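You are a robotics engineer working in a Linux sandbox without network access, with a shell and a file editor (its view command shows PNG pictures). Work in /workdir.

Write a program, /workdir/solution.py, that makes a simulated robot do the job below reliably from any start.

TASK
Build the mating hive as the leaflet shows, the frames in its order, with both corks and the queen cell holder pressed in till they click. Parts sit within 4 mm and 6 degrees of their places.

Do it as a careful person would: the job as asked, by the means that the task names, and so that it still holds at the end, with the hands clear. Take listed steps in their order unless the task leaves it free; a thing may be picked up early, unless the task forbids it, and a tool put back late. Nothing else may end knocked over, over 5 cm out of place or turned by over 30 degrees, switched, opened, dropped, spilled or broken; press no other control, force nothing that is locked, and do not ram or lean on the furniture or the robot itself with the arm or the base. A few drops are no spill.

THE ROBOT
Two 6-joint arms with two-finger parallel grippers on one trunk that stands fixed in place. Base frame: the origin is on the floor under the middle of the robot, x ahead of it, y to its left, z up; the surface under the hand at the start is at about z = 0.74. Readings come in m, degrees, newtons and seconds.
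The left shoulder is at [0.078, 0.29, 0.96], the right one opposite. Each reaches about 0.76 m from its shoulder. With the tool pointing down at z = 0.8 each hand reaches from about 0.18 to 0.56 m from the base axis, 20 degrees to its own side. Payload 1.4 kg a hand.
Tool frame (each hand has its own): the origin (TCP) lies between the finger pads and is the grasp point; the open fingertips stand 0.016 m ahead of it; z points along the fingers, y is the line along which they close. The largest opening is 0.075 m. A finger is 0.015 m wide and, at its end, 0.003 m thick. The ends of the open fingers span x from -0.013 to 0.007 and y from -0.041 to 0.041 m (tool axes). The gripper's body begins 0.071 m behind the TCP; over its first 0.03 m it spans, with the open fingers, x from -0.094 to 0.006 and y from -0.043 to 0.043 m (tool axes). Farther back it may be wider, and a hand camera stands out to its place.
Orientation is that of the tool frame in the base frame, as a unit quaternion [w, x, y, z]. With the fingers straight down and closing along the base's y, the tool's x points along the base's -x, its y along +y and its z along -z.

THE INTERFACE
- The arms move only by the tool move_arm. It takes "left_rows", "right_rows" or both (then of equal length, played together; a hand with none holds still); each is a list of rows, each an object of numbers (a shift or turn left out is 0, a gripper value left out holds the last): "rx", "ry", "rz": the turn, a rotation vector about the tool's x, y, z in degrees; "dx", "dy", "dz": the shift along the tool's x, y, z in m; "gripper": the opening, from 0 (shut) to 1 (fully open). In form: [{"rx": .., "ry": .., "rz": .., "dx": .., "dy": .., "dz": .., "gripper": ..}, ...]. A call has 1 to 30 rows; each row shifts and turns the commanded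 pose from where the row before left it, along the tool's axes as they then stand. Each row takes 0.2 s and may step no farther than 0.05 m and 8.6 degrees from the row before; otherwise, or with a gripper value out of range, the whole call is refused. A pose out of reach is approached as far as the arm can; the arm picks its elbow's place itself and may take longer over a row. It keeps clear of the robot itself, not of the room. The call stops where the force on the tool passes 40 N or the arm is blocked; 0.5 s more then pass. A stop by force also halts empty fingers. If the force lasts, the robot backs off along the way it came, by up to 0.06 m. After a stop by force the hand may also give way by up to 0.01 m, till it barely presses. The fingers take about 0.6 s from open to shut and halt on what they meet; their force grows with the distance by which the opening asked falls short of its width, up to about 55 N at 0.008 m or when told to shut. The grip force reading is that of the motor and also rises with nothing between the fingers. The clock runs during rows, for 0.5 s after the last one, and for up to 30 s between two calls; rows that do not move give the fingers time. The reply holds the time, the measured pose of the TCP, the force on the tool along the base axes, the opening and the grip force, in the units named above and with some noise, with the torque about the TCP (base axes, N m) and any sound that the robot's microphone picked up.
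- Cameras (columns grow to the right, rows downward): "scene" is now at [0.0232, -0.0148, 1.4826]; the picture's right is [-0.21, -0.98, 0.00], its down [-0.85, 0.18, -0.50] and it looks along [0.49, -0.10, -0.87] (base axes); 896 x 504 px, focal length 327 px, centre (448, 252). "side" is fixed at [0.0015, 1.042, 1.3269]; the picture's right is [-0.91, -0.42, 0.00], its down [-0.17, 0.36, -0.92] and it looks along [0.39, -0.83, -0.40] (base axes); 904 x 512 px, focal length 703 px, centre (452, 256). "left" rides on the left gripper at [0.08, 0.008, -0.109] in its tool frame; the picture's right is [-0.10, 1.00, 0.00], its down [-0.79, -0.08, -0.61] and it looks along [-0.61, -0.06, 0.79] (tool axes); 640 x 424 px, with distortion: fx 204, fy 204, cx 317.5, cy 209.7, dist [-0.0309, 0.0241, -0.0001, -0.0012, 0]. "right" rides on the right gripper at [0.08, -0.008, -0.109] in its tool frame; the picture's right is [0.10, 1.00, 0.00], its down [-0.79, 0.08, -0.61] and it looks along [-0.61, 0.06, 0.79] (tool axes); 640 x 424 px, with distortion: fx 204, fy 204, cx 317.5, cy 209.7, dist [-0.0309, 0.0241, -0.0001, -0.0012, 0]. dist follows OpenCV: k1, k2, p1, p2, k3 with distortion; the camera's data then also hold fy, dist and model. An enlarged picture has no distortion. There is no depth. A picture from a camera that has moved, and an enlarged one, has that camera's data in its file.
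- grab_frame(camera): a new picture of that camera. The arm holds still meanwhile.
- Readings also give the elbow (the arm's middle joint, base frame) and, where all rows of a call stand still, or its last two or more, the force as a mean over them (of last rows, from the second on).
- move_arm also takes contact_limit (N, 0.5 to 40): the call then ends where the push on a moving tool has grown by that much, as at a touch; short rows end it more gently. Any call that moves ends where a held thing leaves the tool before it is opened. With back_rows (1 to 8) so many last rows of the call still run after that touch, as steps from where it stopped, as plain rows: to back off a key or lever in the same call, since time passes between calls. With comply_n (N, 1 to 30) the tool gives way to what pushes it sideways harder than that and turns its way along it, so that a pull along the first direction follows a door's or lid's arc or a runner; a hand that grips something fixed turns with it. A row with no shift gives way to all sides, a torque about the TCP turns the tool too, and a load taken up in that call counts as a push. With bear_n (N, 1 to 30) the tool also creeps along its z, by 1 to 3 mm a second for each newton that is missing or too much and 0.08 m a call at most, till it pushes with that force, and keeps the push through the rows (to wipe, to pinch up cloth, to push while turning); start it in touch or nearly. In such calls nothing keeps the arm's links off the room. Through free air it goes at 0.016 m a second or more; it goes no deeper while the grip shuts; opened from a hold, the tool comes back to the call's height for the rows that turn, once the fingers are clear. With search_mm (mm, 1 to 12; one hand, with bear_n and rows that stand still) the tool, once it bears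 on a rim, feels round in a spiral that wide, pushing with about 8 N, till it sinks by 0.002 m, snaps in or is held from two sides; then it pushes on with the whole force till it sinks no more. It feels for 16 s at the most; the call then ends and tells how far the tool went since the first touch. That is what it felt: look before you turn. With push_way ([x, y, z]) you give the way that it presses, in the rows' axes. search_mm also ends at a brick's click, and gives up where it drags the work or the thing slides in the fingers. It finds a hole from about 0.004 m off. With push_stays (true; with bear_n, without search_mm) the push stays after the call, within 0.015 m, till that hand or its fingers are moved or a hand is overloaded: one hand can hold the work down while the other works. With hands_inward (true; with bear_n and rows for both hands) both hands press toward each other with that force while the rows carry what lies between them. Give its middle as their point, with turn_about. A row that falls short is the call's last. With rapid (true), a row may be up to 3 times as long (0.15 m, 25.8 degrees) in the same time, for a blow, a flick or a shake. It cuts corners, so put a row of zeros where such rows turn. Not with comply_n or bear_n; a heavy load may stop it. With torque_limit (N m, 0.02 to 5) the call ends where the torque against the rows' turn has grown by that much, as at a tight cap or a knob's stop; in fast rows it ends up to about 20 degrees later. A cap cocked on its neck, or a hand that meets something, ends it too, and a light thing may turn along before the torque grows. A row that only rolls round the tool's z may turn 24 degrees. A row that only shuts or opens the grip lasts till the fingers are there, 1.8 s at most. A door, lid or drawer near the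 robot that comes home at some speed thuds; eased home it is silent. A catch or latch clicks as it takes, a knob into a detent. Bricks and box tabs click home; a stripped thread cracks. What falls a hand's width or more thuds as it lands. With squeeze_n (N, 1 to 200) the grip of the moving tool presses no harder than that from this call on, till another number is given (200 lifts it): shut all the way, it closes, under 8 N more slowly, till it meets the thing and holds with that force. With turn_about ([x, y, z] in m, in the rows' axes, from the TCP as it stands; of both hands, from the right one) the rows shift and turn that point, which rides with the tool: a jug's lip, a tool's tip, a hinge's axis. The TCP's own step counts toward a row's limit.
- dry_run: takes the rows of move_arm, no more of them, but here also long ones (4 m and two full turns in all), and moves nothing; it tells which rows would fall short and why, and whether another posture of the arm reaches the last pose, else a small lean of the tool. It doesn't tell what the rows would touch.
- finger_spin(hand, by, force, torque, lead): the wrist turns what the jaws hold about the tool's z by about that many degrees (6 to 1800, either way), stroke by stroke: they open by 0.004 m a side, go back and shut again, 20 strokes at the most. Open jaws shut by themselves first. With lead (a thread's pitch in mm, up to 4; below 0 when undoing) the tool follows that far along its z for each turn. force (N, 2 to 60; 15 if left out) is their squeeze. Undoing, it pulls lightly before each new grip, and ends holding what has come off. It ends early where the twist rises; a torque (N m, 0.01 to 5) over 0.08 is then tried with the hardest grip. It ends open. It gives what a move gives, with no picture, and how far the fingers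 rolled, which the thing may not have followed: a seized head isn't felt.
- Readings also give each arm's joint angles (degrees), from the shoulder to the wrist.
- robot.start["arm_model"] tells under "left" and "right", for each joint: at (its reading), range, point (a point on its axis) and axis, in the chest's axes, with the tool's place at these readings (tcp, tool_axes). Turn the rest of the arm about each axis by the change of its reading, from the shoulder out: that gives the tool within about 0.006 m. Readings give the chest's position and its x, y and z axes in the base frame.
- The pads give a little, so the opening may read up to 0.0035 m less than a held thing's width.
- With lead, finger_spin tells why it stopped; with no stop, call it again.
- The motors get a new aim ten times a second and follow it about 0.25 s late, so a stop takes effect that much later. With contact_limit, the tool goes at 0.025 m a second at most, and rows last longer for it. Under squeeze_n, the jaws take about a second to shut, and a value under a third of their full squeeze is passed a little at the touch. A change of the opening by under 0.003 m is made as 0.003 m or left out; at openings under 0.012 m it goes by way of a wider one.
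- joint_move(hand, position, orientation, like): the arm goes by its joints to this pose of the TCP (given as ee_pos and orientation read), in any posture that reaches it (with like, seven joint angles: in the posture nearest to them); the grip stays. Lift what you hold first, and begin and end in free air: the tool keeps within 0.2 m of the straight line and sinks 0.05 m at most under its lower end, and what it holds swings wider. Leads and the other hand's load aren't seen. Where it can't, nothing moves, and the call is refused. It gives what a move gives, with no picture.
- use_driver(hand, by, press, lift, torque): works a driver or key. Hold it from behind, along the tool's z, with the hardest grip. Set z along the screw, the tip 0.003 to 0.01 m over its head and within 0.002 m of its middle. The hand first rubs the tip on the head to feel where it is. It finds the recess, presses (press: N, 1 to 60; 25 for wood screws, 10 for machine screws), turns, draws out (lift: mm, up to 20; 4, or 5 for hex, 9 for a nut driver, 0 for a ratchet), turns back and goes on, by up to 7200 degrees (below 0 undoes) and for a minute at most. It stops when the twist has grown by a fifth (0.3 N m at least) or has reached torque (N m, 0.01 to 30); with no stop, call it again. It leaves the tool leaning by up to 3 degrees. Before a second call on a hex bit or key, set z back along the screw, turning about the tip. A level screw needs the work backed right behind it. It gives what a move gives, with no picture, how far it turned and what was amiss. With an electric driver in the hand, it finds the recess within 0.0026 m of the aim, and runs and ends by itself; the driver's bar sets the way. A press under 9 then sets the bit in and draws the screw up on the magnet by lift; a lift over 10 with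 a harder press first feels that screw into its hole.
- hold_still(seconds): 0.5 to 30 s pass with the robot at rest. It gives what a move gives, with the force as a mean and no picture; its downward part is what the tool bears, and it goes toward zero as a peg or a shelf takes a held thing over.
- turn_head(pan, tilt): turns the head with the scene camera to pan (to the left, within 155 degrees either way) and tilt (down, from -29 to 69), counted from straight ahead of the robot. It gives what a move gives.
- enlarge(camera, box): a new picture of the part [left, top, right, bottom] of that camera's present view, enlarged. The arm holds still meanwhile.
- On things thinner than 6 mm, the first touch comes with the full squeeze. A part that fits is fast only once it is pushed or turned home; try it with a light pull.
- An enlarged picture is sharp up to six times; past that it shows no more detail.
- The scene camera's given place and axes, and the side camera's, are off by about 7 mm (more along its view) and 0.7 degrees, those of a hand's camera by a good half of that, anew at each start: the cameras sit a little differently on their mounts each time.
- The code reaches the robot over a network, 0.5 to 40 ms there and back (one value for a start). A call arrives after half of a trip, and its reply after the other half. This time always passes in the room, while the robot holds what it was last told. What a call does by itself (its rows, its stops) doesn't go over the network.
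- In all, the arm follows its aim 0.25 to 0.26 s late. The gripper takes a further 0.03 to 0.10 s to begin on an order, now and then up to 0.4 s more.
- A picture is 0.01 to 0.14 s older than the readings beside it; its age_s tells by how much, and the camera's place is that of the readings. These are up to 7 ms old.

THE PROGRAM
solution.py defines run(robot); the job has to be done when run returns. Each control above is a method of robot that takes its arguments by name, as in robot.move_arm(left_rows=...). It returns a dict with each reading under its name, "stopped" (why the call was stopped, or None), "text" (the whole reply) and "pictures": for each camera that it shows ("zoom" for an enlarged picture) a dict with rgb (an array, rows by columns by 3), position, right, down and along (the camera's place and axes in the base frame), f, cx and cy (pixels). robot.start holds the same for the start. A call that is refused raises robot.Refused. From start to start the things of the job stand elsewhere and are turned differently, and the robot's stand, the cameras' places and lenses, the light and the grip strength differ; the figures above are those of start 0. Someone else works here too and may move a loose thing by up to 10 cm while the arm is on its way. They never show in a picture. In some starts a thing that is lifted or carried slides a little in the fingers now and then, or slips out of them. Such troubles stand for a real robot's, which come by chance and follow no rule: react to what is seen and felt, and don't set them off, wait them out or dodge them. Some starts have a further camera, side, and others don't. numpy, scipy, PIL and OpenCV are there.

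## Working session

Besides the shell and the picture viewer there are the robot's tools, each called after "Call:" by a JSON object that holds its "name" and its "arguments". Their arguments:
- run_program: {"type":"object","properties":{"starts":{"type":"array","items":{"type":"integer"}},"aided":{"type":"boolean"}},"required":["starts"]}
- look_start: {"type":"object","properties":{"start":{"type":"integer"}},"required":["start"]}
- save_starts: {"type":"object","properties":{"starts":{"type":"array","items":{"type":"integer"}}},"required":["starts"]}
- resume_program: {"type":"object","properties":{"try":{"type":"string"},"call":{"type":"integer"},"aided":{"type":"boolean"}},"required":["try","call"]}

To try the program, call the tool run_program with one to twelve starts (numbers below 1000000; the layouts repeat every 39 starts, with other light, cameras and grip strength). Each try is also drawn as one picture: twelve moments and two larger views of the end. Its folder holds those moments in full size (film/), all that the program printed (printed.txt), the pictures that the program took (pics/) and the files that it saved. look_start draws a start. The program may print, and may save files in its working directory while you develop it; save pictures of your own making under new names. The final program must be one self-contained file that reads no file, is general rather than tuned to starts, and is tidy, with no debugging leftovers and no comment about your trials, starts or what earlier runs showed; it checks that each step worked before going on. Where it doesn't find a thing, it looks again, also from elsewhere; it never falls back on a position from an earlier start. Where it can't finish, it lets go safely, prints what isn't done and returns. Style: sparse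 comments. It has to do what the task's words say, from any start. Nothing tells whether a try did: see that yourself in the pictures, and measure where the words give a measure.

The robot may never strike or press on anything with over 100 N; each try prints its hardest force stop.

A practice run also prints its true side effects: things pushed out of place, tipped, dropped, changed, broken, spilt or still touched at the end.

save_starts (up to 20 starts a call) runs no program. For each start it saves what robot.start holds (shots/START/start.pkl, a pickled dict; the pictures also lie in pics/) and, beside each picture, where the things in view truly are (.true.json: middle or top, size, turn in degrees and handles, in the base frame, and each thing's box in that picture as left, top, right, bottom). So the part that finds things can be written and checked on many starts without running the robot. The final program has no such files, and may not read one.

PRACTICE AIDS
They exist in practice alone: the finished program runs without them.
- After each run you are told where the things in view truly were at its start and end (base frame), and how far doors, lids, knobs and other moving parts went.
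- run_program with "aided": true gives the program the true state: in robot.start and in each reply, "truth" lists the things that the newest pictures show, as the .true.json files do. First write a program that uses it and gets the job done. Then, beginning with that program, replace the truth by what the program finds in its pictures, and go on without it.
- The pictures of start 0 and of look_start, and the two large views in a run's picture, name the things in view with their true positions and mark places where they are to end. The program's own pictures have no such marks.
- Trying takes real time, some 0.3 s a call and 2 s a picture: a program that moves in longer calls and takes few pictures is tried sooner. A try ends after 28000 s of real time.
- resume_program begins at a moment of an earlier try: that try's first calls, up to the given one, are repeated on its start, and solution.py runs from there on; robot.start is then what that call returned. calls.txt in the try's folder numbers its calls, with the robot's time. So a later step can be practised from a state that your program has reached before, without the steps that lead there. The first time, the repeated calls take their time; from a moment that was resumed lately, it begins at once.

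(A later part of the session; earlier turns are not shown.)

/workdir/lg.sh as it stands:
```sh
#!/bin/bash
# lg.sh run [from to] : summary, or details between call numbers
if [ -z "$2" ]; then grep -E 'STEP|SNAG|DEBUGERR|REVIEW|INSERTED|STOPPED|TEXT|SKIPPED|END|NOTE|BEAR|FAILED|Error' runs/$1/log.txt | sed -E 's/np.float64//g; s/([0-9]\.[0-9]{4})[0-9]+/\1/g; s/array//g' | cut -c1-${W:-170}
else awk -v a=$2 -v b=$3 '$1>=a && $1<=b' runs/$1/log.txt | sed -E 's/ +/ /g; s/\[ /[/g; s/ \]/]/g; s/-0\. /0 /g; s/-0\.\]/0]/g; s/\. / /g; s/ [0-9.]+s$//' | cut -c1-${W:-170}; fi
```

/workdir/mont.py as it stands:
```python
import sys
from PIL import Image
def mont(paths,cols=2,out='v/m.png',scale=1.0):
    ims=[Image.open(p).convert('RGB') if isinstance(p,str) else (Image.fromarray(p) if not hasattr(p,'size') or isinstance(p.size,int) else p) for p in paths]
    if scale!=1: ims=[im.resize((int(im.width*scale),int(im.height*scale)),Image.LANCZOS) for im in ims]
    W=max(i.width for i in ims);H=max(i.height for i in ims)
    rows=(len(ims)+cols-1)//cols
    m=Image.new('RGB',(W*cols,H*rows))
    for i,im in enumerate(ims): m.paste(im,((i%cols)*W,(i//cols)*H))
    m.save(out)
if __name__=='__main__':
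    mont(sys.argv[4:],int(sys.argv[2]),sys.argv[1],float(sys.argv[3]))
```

Call:
{"name": "run_program", "arguments": {"starts": [71,73,76,77,103,40,41,42,50,55,57,58]}}

```text
start 71: the program ran to its end; ended at 1642 s after 734 calls; force stops 0; side effects: none; picture: runs/023_start71/film.png
truly, at the start (base frame, m): side wall middle [0.485, 0.003, 0.794], turned -96.0 degrees; side wall middle [0.532, -0.002, 0.794], turned -96.0 degrees; entrance wall middle [0.425, -0.053, 0.794], turned -96.0 degrees; entrance slide middle [0.572, -0.244, 0.744], turned -39.0 degrees; vent wall middle [0.438, 0.07, 0.794], turned -96.0 degrees; vent slide middle [0.203, -0.179, 0.744], turned 22.0 degrees; frame feeder middle [0.286, 0.005, 0.792], turned -81.0 degrees; honey frame middle [0.27, 0.112, 0.792], turned -81.0 degrees; dark comb frame middle [0.297, -0.066, 0.792], turned -81.0 degrees; dark comb frame middle [0.259, 0.183, 0.792], turned -81.0 degrees; dark comb frame middle [0.281, 0.041, 0.792], turned -81.0 degrees; honey frame middle [0.292, -0.03, 0.792], turned -81.0 degrees; wax sheet frame middle [0.264, 0.148, 0.792], turned -81.0 degrees; dummy board middle [0.275, 0.076, 0.792], turned -81.0 degrees; crown board middle [0.302, -0.631, 0.753], turned -94.0 degrees; hive roof middle [0.619, -0.655, 0.776], turned 16.0 degrees
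truly, at the end (base frame, m): side wall middle [0.384, -0.291, 0.81], turned -90.0 degrees; side wall middle [0.499, -0.291, 0.81], turned -90.0 degrees; entrance wall middle [0.442, -0.419, 0.81], turned 0.0 degrees; entrance slide middle [0.442, -0.432, 0.795], turned 0.0 degrees; vent wall middle [0.442, -0.162, 0.81], turned 180.0 degrees; vent slide middle [0.441, -0.149, 0.794], turned 180.0 degrees; frame feeder middle [0.44, -0.193, 0.816], turned -90.0 degrees; honey frame middle [0.442, -0.333, 0.816], turned -90.0 degrees; dark comb frame middle [0.441, -0.249, 0.816], turned -90.0 degrees; dark comb frame middle [0.443, -0.305, 0.816], turned -90.0 degrees; dark comb frame middle [0.443, -0.277, 0.816], turned -90.0 degrees; honey frame middle [0.443, -0.221, 0.816], turned -90.0 degrees; wax sheet frame middle [0.442, -0.36, 0.816], turned -90.0 degrees; dummy board middle [0.443, -0.389, 0.816], turned -90.0 degrees; crown board middle [0.442, -0.291, 0.869], turned -90.0 degrees; hive roof middle [0.443, -0.288, 0.894], turned -90.0 degrees

start 73: the program ran to its end; ended at 2320 s after 985 calls; force stops 0; side effects: none; picture: runs/023_start73/film.png
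truly, at the start (base frame, m): side wall middle [0.652, 0.048, 0.794], turned -84.0 degrees; side wall middle [0.7, 0.053, 0.794], turned -84.0 degrees; entrance wall middle [0.605, -0.02, 0.794], turned -84.0 degrees; entrance slide middle [0.345, -0.235, 0.744], turned 167.0 degrees; vent wall middle [0.592, 0.104, 0.794], turned -84.0 degrees; vent slide middle [0.699, -0.374, 0.744], turned 104.0 degrees; frame feeder middle [0.425, -0.007, 0.792], turned -98.0 degrees; honey frame middle [0.44, 0.1, 0.792], turned -98.0 degrees; dark comb frame middle [0.415, -0.078, 0.792], turned -98.0 degrees; dark comb frame middle [0.45, 0.172, 0.792], turned -98.0 degrees; dark comb frame middle [0.43, 0.029, 0.792], turned -98.0 degrees; honey frame middle [0.42, -0.042, 0.792], turned -98.0 degrees; wax sheet frame middle [0.445, 0.136, 0.792], turned -98.0 degrees; dummy board middle [0.435, 0.065, 0.792], turned -98.0 degrees; crown board middle [0.411, -0.612, 0.753], turned 80.0 degrees; hive roof middle [0.637, -0.632, 0.776], turned -86.0 degrees
truly, at the end (base frame, m): side wall middle [0.609, -0.289, 0.81], turned -90.0 degrees; side wall middle [0.495, -0.288, 0.81], turned -90.0 degrees; entrance wall middle [0.55, -0.418, 0.81], turned 0.0 degrees; entrance slide middle [0.55, -0.431, 0.795], turned 0.0 degrees; vent wall middle [0.551, -0.161, 0.81], turned 180.0 degrees; vent slide middle [0.552, -0.148, 0.794], turned 180.0 degrees; frame feeder middle [0.553, -0.19, 0.816], turned -90.0 degrees; honey frame middle [0.553, -0.331, 0.816], turned -90.0 degrees; dark comb frame middle [0.552, -0.247, 0.816], turned -90.0 degrees; dark comb frame middle [0.552, -0.303, 0.816], turned 90.0 degrees; dark comb frame middle [0.552, -0.275, 0.816], turned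 -90.0 degrees; honey frame middle [0.553, -0.219, 0.816], turned -90.0 degrees; wax sheet frame middle [0.553, -0.358, 0.816], turned -91.0 degrees; dummy board middle [0.551, -0.387, 0.816], turned -91.0 degrees; crown board middle [0.552, -0.29, 0.869], turned 90.0 degrees; hive roof middle [0.549, -0.288, 0.894], turned 90.0 degrees

start 76: the program ran to its end; ended at 2441 s after 981 calls; force stops 0; side effects: none; picture: runs/023_start76/film.png
truly, at the start (base frame, m): side wall middle [0.613, 0.154, 0.794], turned -90.0 degrees; side wall middle [0.661, 0.154, 0.794], turned -90.0 degrees; entrance wall middle [0.559, 0.092, 0.794], turned -90.0 degrees; entrance slide middle [0.282, -0.413, 0.733], turned -86.0 degrees; vent wall middle [0.56, 0.216, 0.794], turned -90.0 degrees; vent slide middle [0.42, -0.233, 0.749], turned -69.0 degrees; frame feeder middle [0.354, 0.331, 0.78], turned -95.0 degrees; honey frame middle [0.389, 0.185, 0.792], turned -100.0 degrees; dark comb frame middle [0.359, 0.008, 0.792], turned -100.0 degrees; dark comb frame middle [0.401, 0.256, 0.792], turned -100.0 degrees; dark comb frame middle [0.377, 0.114, 0.792], turned -100.0 degrees; honey frame middle [0.365, 0.043, 0.792], turned -100.0 degrees; wax sheet frame middle [0.395, 0.221, 0.792], turned -100.0 degrees; dummy board middle [0.383, 0.15, 0.792], turned -100.0 degrees; crown board middle [0.385, -0.515, 0.753], turned -90.0 degrees; hive roof middle [0.645, -0.552, 0.776], turned -176.0 degrees
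truly, at the end (base frame, m): side wall middle [0.565, -0.196, 0.81], turned 88.0 degrees; side wall middle [0.451, -0.19, 0.81], turned -92.0 degrees; entrance wall middle [0.503, -0.321, 0.81], turned -2.0 degrees; entrance slide middle [0.501, -0.334, 0.794], turned -2.0 degrees; vent wall middle [0.513, -0.065, 0.81], turned 178.0 degrees; vent slide middle [0.513, -0.052, 0.794], turned 178.0 degrees; frame feeder middle [0.513, -0.096, 0.816], turned -93.0 degrees; honey frame middle [0.508, -0.235, 0.816], turned 88.0 degrees; dark comb frame middle [0.509, -0.152, 0.816], turned -93.0 degrees; dark comb frame middle [0.509, -0.207, 0.816], turned 88.0 degrees; dark comb frame middle [0.51, -0.179, 0.816], turned -93.0 degrees; honey frame middle [0.51, -0.123, 0.816], turned -93.0 degrees; wax sheet frame middle [0.506, -0.263, 0.816], turned -93.0 degrees; dummy board middle [0.505, -0.291, 0.816], turned -93.0 degrees; crown board middle [0.507, -0.194, 0.869], turned -92.0 degrees; hive roof middle [0.509, -0.192, 0.894], turned -92.0 degrees
SKIPPED holder

start 77: the program ran to its end; ended at 1883 s after 816 calls; force stops 0; side effects: none; picture: runs/023_start77/film.png
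truly, at the start (base frame, m): side wall middle [0.479, 0.125, 0.794], turned -94.0 degrees; side wall middle [0.527, 0.121, 0.794], turned -94.0 degrees; entrance wall middle [0.421, 0.067, 0.794], turned -94.0 degrees; entrance slide middle [0.2, -0.193, 0.744], turned 21.0 degrees; vent wall middle [0.429, 0.19, 0.794], turned -94.0 degrees; vent slide middle [0.327, -0.324, 0.744], turned -30.0 degrees; frame feeder middle [0.261, 0.343, 0.78], turned -155.0 degrees; honey frame middle [0.288, 0.173, 0.792], turned -88.0 degrees; dark comb frame middle [0.295, -0.007, 0.792], turned -88.0 degrees; dark comb frame middle [0.285, 0.245, 0.792], turned -88.0 degrees; dark comb frame middle [0.291, 0.101, 0.792], turned -88.0 degrees; honey frame middle [0.293, 0.029, 0.792], turned -88.0 degrees; wax sheet frame middle [0.287, 0.209, 0.792], turned -88.0 degrees; dummy board middle [0.289, 0.137, 0.792], turned -88.0 degrees; crown board middle [0.288, -0.524, 0.753], turned -86.0 degrees; hive roof middle [0.473, -0.582, 0.776], turned -93.0 degrees
truly, at the end (base frame, m): side wall middle [0.383, -0.198, 0.81], turned -89.0 degrees; side wall middle [0.497, -0.195, 0.81], turned -89.0 degrees; entrance wall middle [0.441, -0.325, 0.81], turned 1.0 degrees; entrance slide middle [0.441, -0.338, 0.794], turned 1.0 degrees; vent wall middle [0.437, -0.068, 0.81], turned -179.0 degrees; vent slide middle [0.437, -0.055, 0.794], turned -179.0 degrees; frame feeder middle [0.439, -0.098, 0.816], turned 91.0 degrees; honey frame middle [0.441, -0.239, 0.816], turned -89.0 degrees; dark comb frame middle [0.438, -0.154, 0.816], turned -89.0 degrees; dark comb frame middle [0.441, -0.211, 0.816], turned 91.0 degrees; dark comb frame middle [0.439, -0.182, 0.816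], turned -89.0 degrees; honey frame middle [0.439, -0.126, 0.816], turned -89.0 degrees; wax sheet frame middle [0.442, -0.267, 0.816], turned 91.0 degrees; dummy board middle [0.442, -0.294, 0.816], turned -89.0 degrees; crown board middle [0.44, -0.197, 0.869], turned -89.0 degrees; hive roof middle [0.44, -0.198, 0.894], turned 91.0 degrees

start 103: the program ran to its end; ended at 2368 s after 1007 calls; force stops 1, the hardest at 45 N; side effects: none; picture: runs/023_start103/film.png
truly, at the start (base frame, m): side wall middle [0.56, 0.095, 0.794], turned -95.0 degrees; side wall middle [0.608, 0.091, 0.794], turned -95.0 degrees; entrance wall middle [0.501, 0.039, 0.794], turned -95.0 degrees; entrance slide middle [0.326, -0.274, 0.747], turned 108.0 degrees; vent wall middle [0.513, 0.162, 0.794], turned -95.0 degrees; vent slide middle [0.368, -0.374, 0.744], turned 10.0 degrees; frame feeder middle [0.317, 0.058, 0.792], turned -96.0 degrees; honey frame middle [0.329, 0.166, 0.792], turned -96.0 degrees; dark comb frame middle [0.31, -0.013, 0.792], turned -96.0 degrees; dark comb frame middle [0.336, 0.237, 0.792], turned -96.0 degrees; dark comb frame middle [0.321, 0.094, 0.792], turned -96.0 degrees; honey frame middle [0.314, 0.022, 0.792], turned -96.0 degrees; wax sheet frame middle [0.333, 0.201, 0.792], turned -96.0 degrees; dummy board middle [0.325, 0.13, 0.792], turned -96.0 degrees; crown board middle [0.337, -0.6, 0.753], turned -90.0 degrees; hive roof middle [0.5, -0.661, 0.776], turned -91.0 degrees
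truly, at the end (base frame, m): side wall middle [0.547, -0.24, 0.81], turned -90.0 degrees; side wall middle [0.433, -0.24, 0.81], turned -90.0 degrees; entrance wall middle [0.489, -0.368, 0.81], turned 0.0 degrees; entrance slide middle [0.489, -0.381, 0.794], turned 0.0 degrees; vent wall middle [0.49, -0.111, 0.81], turned 180.0 degrees; vent slide middle [0.49, -0.098, 0.794], turned 180.0 degrees; frame feeder middle [0.492, -0.141, 0.816], turned -90.0 degrees; honey frame middle [0.492, -0.281, 0.816], turned -90.0 degrees; dark comb frame middle [0.492, -0.197, 0.816], turned -90.0 degrees; dark comb frame middle [0.49, -0.254, 0.816], turned -90.0 degrees; dark comb frame middle [0.49, -0.225, 0.816], turned -90.0 degrees; honey frame middle [0.492, -0.17, 0.816], turned -90.0 degrees; wax sheet frame middle [0.49, -0.309, 0.816], turned 90.0 degrees; dummy board middle [0.491, -0.338, 0.816], turned -90.0 degrees; crown board middle [0.491, -0.239, 0.869], turned -90.0 degrees; hive roof middle [0.377, -0.331, 0.835], turned 97.0 degrees
SKIPPED roof

start 40: the program ran to its end; ended at 1877 s after 804 calls; force stops 0; side effects: none; picture: runs/023_start40/film.png
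truly, at the start (base frame, m): side wall middle [0.465, 0.095, 0.794], turned -89.0 degrees; side wall middle [0.513, 0.096, 0.794], turned -89.0 degrees; entrance wall middle [0.413, 0.032, 0.794], turned -89.0 degrees; entrance slide middle [0.215, -0.097, 0.744], turned -80.0 degrees; vent wall middle [0.411, 0.156, 0.794], turned -89.0 degrees; vent slide middle [0.33, -0.117, 0.751], turned 43.0 degrees; frame feeder middle [0.286, 0.299, 0.78], turned -81.0 degrees; honey frame middle [0.29, 0.176, 0.792], turned -90.0 degrees; dark comb frame middle [0.29, -0.004, 0.792], turned -90.0 degrees; dark comb frame middle [0.29, 0.248, 0.792], turned -90.0 degrees; dark comb frame middle [0.29, 0.104, 0.792], turned -90.0 degrees; honey frame middle [0.29, 0.032, 0.792], turned -90.0 degrees; wax sheet frame middle [0.29, 0.212, 0.792], turned -90.0 degrees; dummy board middle [0.29, 0.14, 0.792], turned -90.0 degrees; crown board middle [0.252, -0.548, 0.753], turned -81.0 degrees; hive roof middle [0.534, -0.578, 0.776], turned -30.0 degrees
truly, at the end (base frame, m): side wall middle [0.383, -0.189, 0.81], turned -90.0 degrees; side wall middle [0.498, -0.189, 0.81], turned -90.0 degrees; entrance wall middle [0.441, -0.318, 0.81], turned 0.0 degrees; entrance slide middle [0.441, -0.331, 0.794], turned 0.0 degrees; vent wall middle [0.44, -0.062, 0.81], turned 180.0 degrees; vent slide middle [0.44, -0.049, 0.794], turned 180.0 degrees; frame feeder middle [0.44, -0.092, 0.816], turned 90.0 degrees; honey frame middle [0.44, -0.232, 0.816], turned -90.0 degrees; dark comb frame middle [0.441, -0.147, 0.816], turned -90.0 degrees; dark comb frame middle [0.44, -0.204, 0.816], turned 90.0 degrees; dark comb frame middle [0.441, -0.175, 0.816], turned -90.0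 degrees; honey frame middle [0.442, -0.119, 0.816], turned -90.0 degrees; wax sheet frame middle [0.441, -0.259, 0.816], turned 90.0 degrees; dummy board middle [0.442, -0.287, 0.816], turned -90.0 degrees; crown board middle [0.441, -0.19, 0.869], turned -90.0 degrees; hive roof middle [0.44, -0.19, 0.894], turned 90.0 degrees

start 41: the program ran to its end; ended at 1884 s after 830 calls; force stops 0; side effects: none; picture: runs/023_start41/film.png
truly, at the start (base frame, m): side wall middle [0.553, 0.175, 0.794], turned -97.0 degrees; side wall middle [0.6, 0.169, 0.794], turned -97.0 degrees; entrance wall middle [0.492, 0.12, 0.794], turned -97.0 degrees; entrance slide middle [0.256, -0.014, 0.744], turned -124.0 degrees; vent wall middle [0.507, 0.243, 0.794], turned -97.0 degrees; vent slide middle [0.268, -0.244, 0.744], turned -86.0 degrees; frame feeder middle [0.347, 0.142, 0.792], turned -88.0 degrees; honey frame middle [0.344, 0.25, 0.792], turned -88.0 degrees; dark comb frame middle [0.35, 0.07, 0.792], turned -88.0 degrees; dark comb frame middle [0.342, 0.322, 0.792], turned -88.0 degrees; dark comb frame middle [0.346, 0.178, 0.792], turned -88.0 degrees; honey frame middle [0.349, 0.106, 0.792], turned -88.0 degrees; wax sheet frame middle [0.343, 0.286, 0.792], turned -88.0 degrees; dummy board middle [0.345, 0.214, 0.792], turned -88.0 degrees; crown board middle [0.363, -0.475, 0.753], turned -105.0 degrees; hive roof middle [0.637, -0.534, 0.776], turned -43.0 degrees
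truly, at the end (base frame, m): side wall middle [0.433, -0.138, 0.81], turned -90.0 degrees; side wall middle [0.548, -0.139, 0.81], turned -90.0 degrees; entrance wall middle [0.491, -0.268, 0.81], turned 0.0 degrees; entrance slide middle [0.49, -0.281, 0.794], turned 0.0 degrees; vent wall middle [0.49, -0.012, 0.81], turned 180.0 degrees; vent slide middle [0.489, 0.001, 0.794], turned 180.0 degrees; frame feeder middle [0.492, -0.041, 0.816], turned -90.0 degrees; honey frame middle [0.49, -0.18, 0.816], turned -90.0 degrees; dark comb frame middle [0.49, -0.097, 0.816], turned -90.0 degrees; dark comb frame middle [0.49, -0.153, 0.816], turned 90.0 degrees; dark comb frame middle [0.491, -0.124, 0.816], turned -91.0 degrees; honey frame middle [0.491, -0.068, 0.816], turned -90.0 degrees; wax sheet frame middle [0.49, -0.209, 0.816], turned -90.0 degrees; dummy board middle [0.489, -0.236, 0.816], turned 90.0 degrees; crown board middle [0.491, -0.139, 0.869], turned -90.0 degrees; hive roof middle [0.49, -0.139, 0.894], turned 89.0 degrees

start 42: the program ran to its end; ended at 1963 s after 845 calls; force stops 0; side effects: none; picture: runs/023_start42/film.png
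truly, at the start (base frame, m): side wall middle [0.465, 0.172, 0.794], turned -99.0 degrees; side wall middle [0.513, 0.165, 0.794], turned -99.0 degrees; entrance wall middle [0.402, 0.119, 0.794], turned -99.0 degrees; entrance slide middle [0.331, -0.093, 0.744], turned 82.0 degrees; vent wall middle [0.422, 0.242, 0.794], turned -99.0 degrees; vent slide middle [0.205, -0.252, 0.744], turned -3.0 degrees; frame feeder middle [0.264, 0.148, 0.792], turned -95.0 degrees; honey frame middle [0.273, 0.256, 0.792], turned -95.0 degrees; dark comb frame middle [0.259, 0.076, 0.792], turned -95.0 degrees; dark comb frame middle [0.279, 0.327, 0.792], turned -95.0 degrees; dark comb frame middle [0.267, 0.184, 0.792], turned -95.0 degrees; honey frame middle [0.262, 0.112, 0.792], turned -95.0 degrees; wax sheet frame middle [0.276, 0.291, 0.792], turned -95.0 degrees; dummy board middle [0.27, 0.22, 0.792], turned -95.0 degrees; crown board middle [0.298, -0.483, 0.753], turned -90.0 degrees; hive roof middle [0.536, -0.485, 0.776], turned -174.0 degrees
truly, at the end (base frame, m): side wall middle [0.383, -0.14, 0.81], turned -90.0 degrees; side wall middle [0.498, -0.14, 0.81], turned -90.0 degrees; entrance wall middle [0.441, -0.268, 0.81], turned 0.0 degrees; entrance slide middle [0.44, -0.281, 0.794], turned 0.0 degrees; vent wall middle [0.44, -0.012, 0.81], turned 180.0 degrees; vent slide middle [0.44, 0.001, 0.794], turned 180.0 degrees; frame feeder middle [0.442, -0.042, 0.816], turned -90.0 degrees; honey frame middle [0.441, -0.182, 0.816], turned -90.0 degrees; dark comb frame middle [0.441, -0.098, 0.816], turned -90.0 degrees; dark comb frame middle [0.441, -0.153, 0.816], turned -90.0 degrees; dark comb frame middle [0.442, -0.125, 0.816], turned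 90.0 degrees; honey frame middle [0.442, -0.069, 0.816], turned -90.0 degrees; wax sheet frame middle [0.441, -0.209, 0.816], turned -90.0 degrees; dummy board middle [0.441, -0.238, 0.816], turned 89.0 degrees; crown board middle [0.441, -0.139, 0.869], turned -90.0 degrees; hive roof middle [0.44, -0.141, 0.894], turned -90.0 degrees

start 50: the program ran to its end; ended at 2081 s after 859 calls; force stops 0; side effects: none; picture: runs/023_start50/film.png
truly, at the start (base frame, m): side wall middle [0.495, 0.241, 0.794], turned -92.0 degrees; side wall middle [0.543, 0.239, 0.794], turned -92.0 degrees; entrance wall middle [0.439, 0.181, 0.794], turned -92.0 degrees; entrance slide middle [0.278, 0.035, 0.751], turned -101.0 degrees; vent wall middle [0.443, 0.304, 0.794], turned -92.0 degrees; vent slide middle [0.286, -0.24, 0.744], turned 93.0 degrees; frame feeder middle [0.191, 0.212, 0.78], turned 2.0 degrees; honey frame middle [0.303, 0.287, 0.792], turned -94.0 degrees; dark comb frame middle [0.29, 0.107, 0.792], turned -94.0 degrees; dark comb frame middle [0.309, 0.359, 0.792], turned -94.0 degrees; dark comb frame middle [0.298, 0.215, 0.792], turned -94.0 degrees; honey frame middle [0.293, 0.143, 0.792], turned -94.0 degrees; wax sheet frame middle [0.306, 0.323, 0.792], turned -94.0 degrees; dummy board middle [0.301, 0.251, 0.792], turned -94.0 degrees; crown board middle [0.291, -0.453, 0.753], turned -73.0 degrees; hive roof middle [0.506, -0.448, 0.776], turned 86.0 degrees
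truly, at the end (base frame, m): side wall middle [0.5, -0.089, 0.81], turned -89.0 degrees; side wall middle [0.385, -0.091, 0.81], turned -89.0 degrees; entrance wall middle [0.445, -0.219, 0.81], turned 1.0 degrees; entrance slide middle [0.446, -0.232, 0.794], turned 1.0 degrees; vent wall middle [0.44, 0.038, 0.81], turned -179.0 degrees; vent slide middle [0.441, 0.051, 0.794], turned -179.0 degrees; frame feeder middle [0.189, 0.209, 0.78], turned 3.0 degrees; honey frame middle [0.443, -0.132, 0.816], turned 91.0 degrees; dark comb frame middle [0.442, -0.048, 0.816], turned -89.0 degrees; dark comb frame middle [0.444, -0.105, 0.816], turned -89.0 degrees; dark comb frame middle [0.444, -0.076, 0.816], turned -89.0 degrees; honey frame middle [0.441, -0.021, 0.816], turned -89.0 degrees; wax sheet frame middle [0.445, -0.161, 0.816], turned -89.0 degrees; dummy board middle [0.445, -0.188, 0.816], turned 91.0 degrees; crown board middle [0.444, -0.091, 0.869], turned -89.0 degrees; hive roof middle [0.444, -0.089, 0.894], turned -89.0 degrees
SKIPPED feeder

start 55: the program ran to its end; ended at 1967 s after 839 calls; force stops 0; side effects: none; picture: runs/023_start55/film.png
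truly, at the start (base frame, m): side wall middle [0.522, 0.211, 0.794], turned -94.0 degrees; side wall middle [0.57, 0.207, 0.794], turned -94.0 degrees; entrance wall middle [0.464, 0.153, 0.794], turned -94.0 degrees; entrance slide middle [0.578, -0.206, 0.744], turned -72.0 degrees; vent wall middle [0.473, 0.277, 0.794], turned -94.0 degrees; vent slide middle [0.309, -0.297, 0.744], turned 150.0 degrees; frame feeder middle [0.239, 0.383, 0.78], turned -33.0 degrees; honey frame middle [0.29, 0.226, 0.792], turned -90.0 degrees; dark comb frame middle [0.29, 0.046, 0.792], turned -90.0 degrees; dark comb frame middle [0.29, 0.298, 0.792], turned -90.0 degrees; dark comb frame middle [0.29, 0.154, 0.792], turned -90.0 degrees; honey frame middle [0.29, 0.082, 0.792], turned -90.0 degrees; wax sheet frame middle [0.29, 0.262, 0.792], turned -90.0 degrees; dummy board middle [0.29, 0.19, 0.792], turned -90.0 degrees; crown board middle [0.293, -0.525, 0.753], turned -86.0 degrees; hive roof middle [0.562, -0.491, 0.776], turned -159.0 degrees
truly, at the end (base frame, m): side wall middle [0.499, -0.138, 0.81], turned 90.0 degrees; side wall middle [0.385, -0.14, 0.81], turned -90.0 degrees; entrance wall middle [0.443, -0.268, 0.81], turned 0.0 degrees; entrance slide middle [0.443, -0.281, 0.794], turned 0.0 degrees; vent wall middle [0.44, -0.012, 0.81], turned -180.0 degrees; vent slide middle [0.439, 0.001, 0.794], turned -180.0 degrees; frame feeder middle [0.442, -0.041, 0.816], turned -89.0 degrees; honey frame middle [0.443, -0.181, 0.816], turned -90.0 degrees; dark comb frame middle [0.441, -0.097, 0.816], turned -90.0 degrees; dark comb frame middle [0.442, -0.153, 0.816], turned -90.0 degrees; dark comb frame middle [0.442, -0.125, 0.816], turned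 -90.0 degrees; honey frame middle [0.441, -0.068, 0.816], turned -89.0 degrees; wax sheet frame middle [0.442, -0.209, 0.816], turned -90.0 degrees; dummy board middle [0.442, -0.237, 0.816], turned 90.0 degrees; crown board middle [0.443, -0.14, 0.869], turned -90.0 degrees; hive roof middle [0.443, -0.142, 0.894], turned -90.0 degrees

start 57: the program ran to its end; ended at 842 s after 357 calls; force stops 0; side effects: none; picture: runs/023_start57/film.png
truly, at the start (base frame, m): side wall middle [0.449, 0.207, 0.794], turned -101.0 degrees; side wall middle [0.496, 0.198, 0.794], turned -101.0 degrees; entrance wall middle [0.385, 0.156, 0.794], turned -101.0 degrees; entrance slide middle [0.234, -0.283, 0.744], turned 70.0 degrees; vent wall middle [0.408, 0.278, 0.794], turned -101.0 degrees; vent slide middle [0.257, -0.118, 0.747], turned -54.0 degrees; frame feeder middle [0.34, 0.369, 0.78], turned 91.0 degrees; honey frame middle [0.259, 0.232, 0.792], turned -88.0 degrees; dark comb frame middle [0.266, 0.052, 0.792], turned -88.0 degrees; dark comb frame middle [0.256, 0.304, 0.792], turned -88.0 degrees; dark comb frame middle [0.262, 0.16, 0.792], turned -88.0 degrees; honey frame middle [0.265, 0.088, 0.792], turned -88.0 degrees; wax sheet frame middle [0.257, 0.268, 0.792], turned -88.0 degrees; dummy board middle [0.26, 0.196, 0.792], turned -88.0 degrees; crown board middle [0.312, -0.481, 0.753], turned 91.0 degrees; hive roof middle [0.502, -0.508, 0.776], turned -82.0 degrees
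truly, at the end (base frame, m): side wall middle [0.413, 0.268, 0.794], turned -84.0 degrees; side wall middle [0.497, -0.14, 0.81], turned -90.0 degrees; entrance wall middle [0.367, 0.142, 0.794], turned -85.0 degrees; entrance slide middle [0.234, -0.283, 0.744], turned 70.0 degrees; vent wall middle [0.358, 0.261, 0.794], turned -86.0 degrees; vent slide middle [0.257, -0.118, 0.747], turned -54.0 degrees; frame feeder middle [0.336, 0.368, 0.78], turned 91.0 degrees; honey frame middle [0.259, 0.232, 0.792], turned -88.0 degrees; dark comb frame middle [0.266, 0.052, 0.792], turned -88.0 degrees; dark comb frame middle [0.256, 0.304, 0.792], turned -88.0 degrees; dark comb frame middle [0.262, 0.16, 0.792], turned -88.0 degrees; honey frame middle [0.265, 0.088, 0.792], turned -88.0 degrees; wax sheet frame middle [0.257, 0.268, 0.792], turned -88.0 degrees; dummy board middle [0.26, 0.196, 0.792], turned -88.0 degrees; crown board middle [0.312, -0.481, 0.753], turned 91.0 degrees; hive roof middle [0.502, -0.508, 0.776], turned -82.0 degrees
FAILED Snag(Snag('no way to get at the side wall'))

start 58: the program ran to its end; ended at 1717 s after 763 calls; force stops 0; side effects: none; picture: runs/023_start58/film.png
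truly, at the start (base frame, m): side wall middle [0.48, 0.106, 0.794], turned -91.0 degrees; side wall middle [0.528, 0.105, 0.794], turned -91.0 degrees; entrance wall middle [0.425, 0.045, 0.794], turned -91.0 degrees; entrance slide middle [0.209, -0.194, 0.744], turned -28.0 degrees; vent wall middle [0.427, 0.169, 0.794], turned -91.0 degrees; vent slide middle [0.319, -0.424, 0.744], turned -40.0 degrees; frame feeder middle [0.198, -0.067, 0.78], turned 0.0 degrees; honey frame middle [0.293, 0.149, 0.792], turned -86.0 degrees; dark comb frame middle [0.304, -0.03, 0.792], turned -86.0 degrees; dark comb frame middle [0.289, 0.221, 0.792], turned -86.0 degrees; dark comb frame middle [0.298, 0.077, 0.792], turned -86.0 degrees; honey frame middle [0.302, 0.005, 0.792], turned -86.0 degrees; wax sheet frame middle [0.291, 0.185, 0.792], turned -86.0 degrees; dummy board middle [0.295, 0.113, 0.792], turned -86.0 degrees; crown board middle [0.355, -0.637, 0.753], turned -99.0 degrees; hive roof middle [0.583, -0.615, 0.776], turned -69.0 degrees
truly, at the end (base frame, m): side wall middle [0.499, -0.239, 0.81], turned -90.0 degrees; side wall middle [0.385, -0.239, 0.81], turned -90.0 degrees; entrance wall middle [0.441, -0.368, 0.81], turned 0.0 degrees; entrance slide middle [0.44, -0.381, 0.794], turned 0.0 degrees; vent wall middle [0.441, -0.111, 0.81], turned 180.0 degrees; vent slide middle [0.441, -0.098, 0.794], turned 180.0 degrees; frame feeder middle [0.443, -0.141, 0.816], turned -90.0 degrees; honey frame middle [0.441, -0.281, 0.816], turned -90.0 degrees; dark comb frame middle [0.442, -0.196, 0.816], turned -90.0 degrees; dark comb frame middle [0.443, -0.253, 0.816], turned -90.0 degrees; dark comb frame middle [0.441, -0.225, 0.816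], turned -90.0 degrees; honey frame middle [0.443, -0.169, 0.816], turned -90.0 degrees; wax sheet frame middle [0.443, -0.309, 0.816], turned -90.0 degrees; dummy board middle [0.442, -0.337, 0.816], turned -90.0 degrees; crown board middle [0.443, -0.24, 0.869], turned -90.0 degrees; hive roof middle [0.441, -0.238, 0.894], turned 90.0 degrees
```

```bash
cd /workdir; for s in 71 73 76 77 103 40 41 42 50 55 57 58; do echo "$s snaps $(grep -c 'heard: snap' runs/023_start$s/log.txt) snags $(grep -c SNAG runs/023_start$s/log.txt) thud $(grep -c thud runs/023_start$s/log.txt) $(grep END runs/023_start$s/log.txt | cut -c1-22)"; done; grep -h take_aim runs/023*/log.txt | sed -E 's/ +/ /g' | head -5; W=150 ./lg.sh 023_start57 | grep -v 'search \[\]' | head -60
```

```text
71 snaps 3 snags 1 thud 0  734 END real 2739s [(
73 snaps 3 snags 4 thud 0  985 END real 3735s [(
76 snaps 2 snags 12 thud 0  981 END real 3684s [(
77 snaps 3 snags 0 thud 0  816 END real 3068s [(
103 snaps 3 snags 12 thud 0 1007 END real 3629s [(
40 snaps 3 snags 1 thud 0  804 END real 3135s [(
41 snaps 3 snags 1 thud 0  830 END real 2958s [(
42 snaps 3 snags 0 thud 0  845 END real 3056s [(
50 snaps 3 snags 9 thud 0  859 END real 3493s [(
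55 snaps 3 snags 1 thud 0  839 END real 3069s [(
57 snaps 0 snags 11 thud 0  357 END real 1362s [(
58 snaps 3 snags 1 thud 0  763 END real 2932s [(
 331 take_aim r moved [-0.7 0.8 -1. -0. -0.1 0.1] sag [ 0.2 0.1 0.4 -0.4 -0.1 0.1] -> [-0. 0. 0.2 -0.2 -0.2 0.1]
 379 take_aim r moved [-0.9 -1.4 -0.9 -0.2 0.2 0.1] sag [-0. -0.1 0.2 0. -0.1 -0.2] -> [ 0. -0.1 -0.1 -0.1 -0.1 -0. ]
 678 take_aim r moved [ 1. -1.3 2.6 0.2 -0.3 -0.1] sag [-0.2 -0.4 -0.3 0.2 0.3 -0.3] -> [-0. -0.1 -0.3 0.2 0.4 -0.2]
 689 take_aim r moved [ 0.1 -0.1 0.2 0. -0.1 -0. ] sag [-0. -0.2 0.4 -0.3 -0.1 -0.1] -> [-0. -0.1 0.2 -0.1 -0.1 -0.1]
 720 take_aim r moved [ 0.4 0.3 1.1 -0. 0. 0.1] sag [ 0. 0.1 -0.4 0.4 -0.1 -0.1] -> [-0. 0. -0. 0.1 -0.1 0. ]
  13 NOTE search [('entrance slide', ([ 238.2, -278.1,  745.4]), ([-0. ,  0.9,  0.4]), np.True_), ('vent slide', ([ 261.5, -113.3,  745.8]), ([0. , 1.
  33 NOTE prepare
  33 NOTE scan 
  44 NOTE search [('holder', ([ 184.4, -130.5,  750.8]), ([1., 0., 0.]), np.True_)] missing []
  44 NOTE set_aside cork  [573.4 -85.2 750.3]
  48 NOTE fetch cork  [575.2 -83.1 750.5]
  64 NOTE scan  ['cork']
  67 NOTE search [('cork', ([ 293.4, -317.4,  750.6]), ([-0., -0.,  1.]), np.True_)] missing []
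  67 NOTE set_aside holder  [ 184.1 -130.1  750.9]
  67 NOTE shove holder   [ 184.1 -130.1  750.9]
  67 NOTE slide None inf None False
  67 STEP 0 side wall real 297s clock 180
  82 NOTE set_down left 
  83 STOPPED stopped in row 5 (left hand): the held thing left the tool; the commanded pose is now the measured one
  83 SNAG stopped in row 5 (left hand): the held thing left the tool; the commanded pose is now the measured one ['set_down', 'reach', 'go', 'follow',
  95 NOTE search [('side wall', ([568.3, 191.2, 746.1]), ([-0., -1.,  0.]), np.True_)] missing []
  95 REVIEW missing [] [('side wall', ([568.3, 191.2, 746.1]))]
  95 NOTE shove side wall   [568.3 191.2 746.1]
  95 NOTE slide push 30.3843 left [18.2 64.   0.   0.  -0.  28.6]
 115 NOTE search [('side wall', ([568.8, 191.2, 746.3]), ([0., 1., 0.]), np.True_)] missing []
 115 REVIEW missing [] [('side wall', ([568.8, 191.2, 746.3]))]
 115 NOTE shove side wall   [568.8 191.2 746.3]
 115 NOTE slide push 31.4734 left [ -8.5 -18.8   0.   -0.   -0.    1.5]
 134 REVIEW missing [] [('side wall', ([561.6, 170.1, 746.3]))]
 134 NOTE shove side wall   [561.6 170.1 746.3]
 134 NOTE slide push 31.8973 left [18.  78.9  0.  -0.  -0.  23.2]
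 154 NOTE search [('side wall', ([586.8, 271.1, 745.1]), ([-0., -1.,  0.]), np.True_)] missing []
 154 REVIEW missing [] [('stand', ([450.7, 218.4, 755.1])), ('side wall', ([454.9, 217.7, 794.1])), ('entrance wall', ([392.1, 165. , 794.1])), ('vent
 159 SNAG the side wall is not where it was ['run', 'step', 'advance', 'sight', 'see_part']
 171 NOTE search [('side wall', ([  99.3, -646.2,  747.1]), ([-0., -1., -0.]), np.False_)] missing []
 171 REVIEW missing [] [('side wall', ([  99.3, -646.2,  747.1]))]
 171 NOTE shove side wall   [586.9 270.9 745.3]
 171 NOTE slide push 23.2921 left [-56.8  -7.3   0.    0.   -0.   29.9]
 191 NOTE search [('side wall', ([575.2, 276.6, 745.9]), ([0., 1., 0.]), np.True_), ('side wall', ([451. , 336.8, 798.1]), ([-0. ,  0.1,  1. ]), np.Fa
 191 REVIEW missing [] [('stand', ([440.4, 219.3, 755.1])), ('entrance wall', ([385.6, 162. , 794.1])), ('vent wall', ([396.7, 285.5, 794.1])), ('side
 191 NOTE shove side wall   [575.2 276.6 745.9]
 191 NOTE slide push 20.4170 left [-41.8  16.3   0.    0.   -0.   26.3]
 211 NOTE search [('side wall', ([542.7, 317.4, 745.6]), ([0., 1., 0.]), np.True_), ('side wall', ([  99.3, -647.5,  746.9]), ([-0., -1., -0.]), np.Fa
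 211 REVIEW missing [] [('stand', ([414.6, 212.4, 755. ])), ('entrance wall', ([369.5, 147.1, 794. ])), ('vent wall', ([361. , 270.8, 794. ])), ('feed
 211 NOTE shove side wall   [542.7 317.4 745.6]
 211 NOTE slide push 7.3112 left [-26.   58.6   0.    0.   -0.   19.2]
 231 NOTE search [('side wall', ([511.6, 371.8, 745.1]), ([ 0., -1.,  0.]), np.True_), ('side wall', ([  98.2, -639. ,  756.7]), ([ 0.1,  1. , -0. ]),
 231 REVIEW missing [] [('side wall', ([511.6, 371.8, 745.1])), ('side wall', ([  98.2, -639. ,  756.7]))]
 248 NOTE hand_over left 
 281 INSERTED 
 281 STEP 1 side wall real 983s clock 665
 281 NOTE scan  ['side wall']
 291 NOTE search [('side wall', ([186. , 214.8, 757.8]), ([-0., -1.,  0.]), np.False_)] missing []
 294 NOTE search [('side wall', ([173.3, 487.7, 731.4]), ([0.1, 1. , 0. ]), np.True_)] missing []
 294 NOTE shove side wall   [173.3 487.7 731.4]
 294 NOTE slide None inf None False
 294 SNAG no way to get at the side wall ['_run_code', '<module>', 'run', 'step', 'advance']
 305 NOTE search [('side wall', ([  98.7, -633.4,  749.9]), ([-0.,  1.,  0.]), np.False_)] missing []
 305 REVIEW missing [] [('leaflet', ([ 717.3, -105.3,  875.5])), ('side wall', ([  98.7, -633.4,  749.9]))]
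 305 NOTE scan  ['side wall']
 311 NOTE search [('side wall', ([124.3, 390.5, 732.5]), ([-0., -1.,  0.]), np.True_)] missing []
 311 NOTE shove side wall   [124.3 390.5 732.5]
 311 NOTE slide None inf None False
 311 SNAG no way to get at the side wall ['_run_code', '<module>', 'run', 'step', 'advance']
 322 REVIEW missing [] []
```

```bash
cd /workdir; for f in $(grep -l 'STOPPED.*left the tool' runs/0*/log.txt); do echo "$f $(grep -B400 -m1 'STOPPED.*left the tool' $f | grep -E 'STEP|NOTE prepare' | tail -1 | cut -c1-30) $(grep -A1 -m1 'STOPPED.*left the tool' $f | tail -1 | grep -o "\[.*\]")"; done | sed 's/runs.//; s/.log.txt//' | tail -22;  ls -d runs/0* | wc -l; W=170 ./lg.sh 023_start57 96 112 | cut -c1-150;  python3 mont.py /tmp/m.jpg 1 0.5 runs/023_start57/r0095.jpg runs/023_start57/r0154.jpg runs/023_start57/r0191.jpg
```

```text
011_start1   33 STEP 0 side wall real 125 
014_start3   33 NOTE prepare []
014_start9  362 STEP 18 roof real 1047s c [('roof', array([ 547.8, -528.7,  847. ])), ('hive', array([ 510.3, -253.2,  805.1]))]
015_start1  600 STEP 10 dark frame real 2 
015_start16  602 STEP 13 dummy real 2021s  
015_start18  391 STEP 7 honey frame real 1 ['insert', 'reach', 'go', 'follow', 'play']
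016_start10  125 STEP 0 side wall real 547 ['step', 'advance', 'pick', 'glide', 'play']
016_start11  567 STEP 11 honey frame real  ['step', 'advance', 'pick', 'glide', 'play']
016_start18  103 STEP 0 side wall real 595 ['step', 'advance', 'pick', 'glide', 'play']
017_start26   33 NOTE prepare ['free', 'fetch', 'close_on', 'grip', 'play']
019_start26   54 NOTE prepare ['set_aside', 'fetch', 'close_on', 'grip', 'play']
019_start28  443 STEP 7 honey frame real 1 ['step', 'advance', 'pick', 'glide', 'play']
019_start31  705 STEP 13 dummy real 2425s  ['step', 'advance', 'pick', 'glide', 'play']
023_start103  316 STEP 6 feeder real 1186s  ['step', 'advance', 'pick', 'glide', 'play']
023_start40  428 STEP 10 dark frame real 1 ['step', 'advance', 'pick', 'glide', 'play']
023_start50  298 STEP 6 feeder real 1206s  ['step', 'advance', 'pick', 'glide', 'play']
023_start57   67 STEP 0 side wall real 297 ['set_down', 'reach', 'go', 'follow', 'play']
023_start73   33 NOTE prepare ['free', 'set_aside', 'fetch', 'glide', 'play']
023_start76  113 NOTE prepare ['set_aside', 'fetch', 'close_on', 'grip', 'play']
131
 96 grip l [0.] ->0.0
 98 go l [18 50 79 26 83 60.] qerr [-0.1 -0.4 0.1 0.4 0 -0.4] sag [0 0 0.2 -0.5 -0.2 0.1]
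 99 look l f517 arm[-0.5 2.5 2.7 0.1 -0.3 0.1] m0.76 | side wall 0.87/354 [0.6 -1.2 -0.1 -0.5 -0.1 -0.2]
 100 go l [20 56 72 27 83 62.] qerr [-0.1 0.3 -0.5 0.3 -0.1 -0.1] sag [0 -0.3 0.7 -0.8 -0.1 0.2]
 101 look l f514 arm[0.5 0.7 0 -0.2 -0.2 0.1] m0.78 | side wall 0.85/350 [0.3 -0.1 0 0 0 0.]
 102 glide l err [0 -0.8 1.1 -0.4 -0.1 -0.1] F [0.2 0.3 1.5]
 104 glide l err [1.5 -1.2 0.1 0.1 0 0.6] F [-1 0.2 0.2]
 105 glide l err [-0.1 1.1 -3.2 -0.2 0.1 0.1] F [-3.2 -0.2 -1.2]
 106 glide l err [-0.1 -0.5 -3.7 0.1 0.3 0.5] F [6.5 -0.3 -0.7]
 108 go l [-110 0 65 85 90 0.] qerr [0.2 -0.2 0.8 -1.1 0 0.8] sag [-0.2 0 -0.1 0.3 -0.1 -0.6]
```

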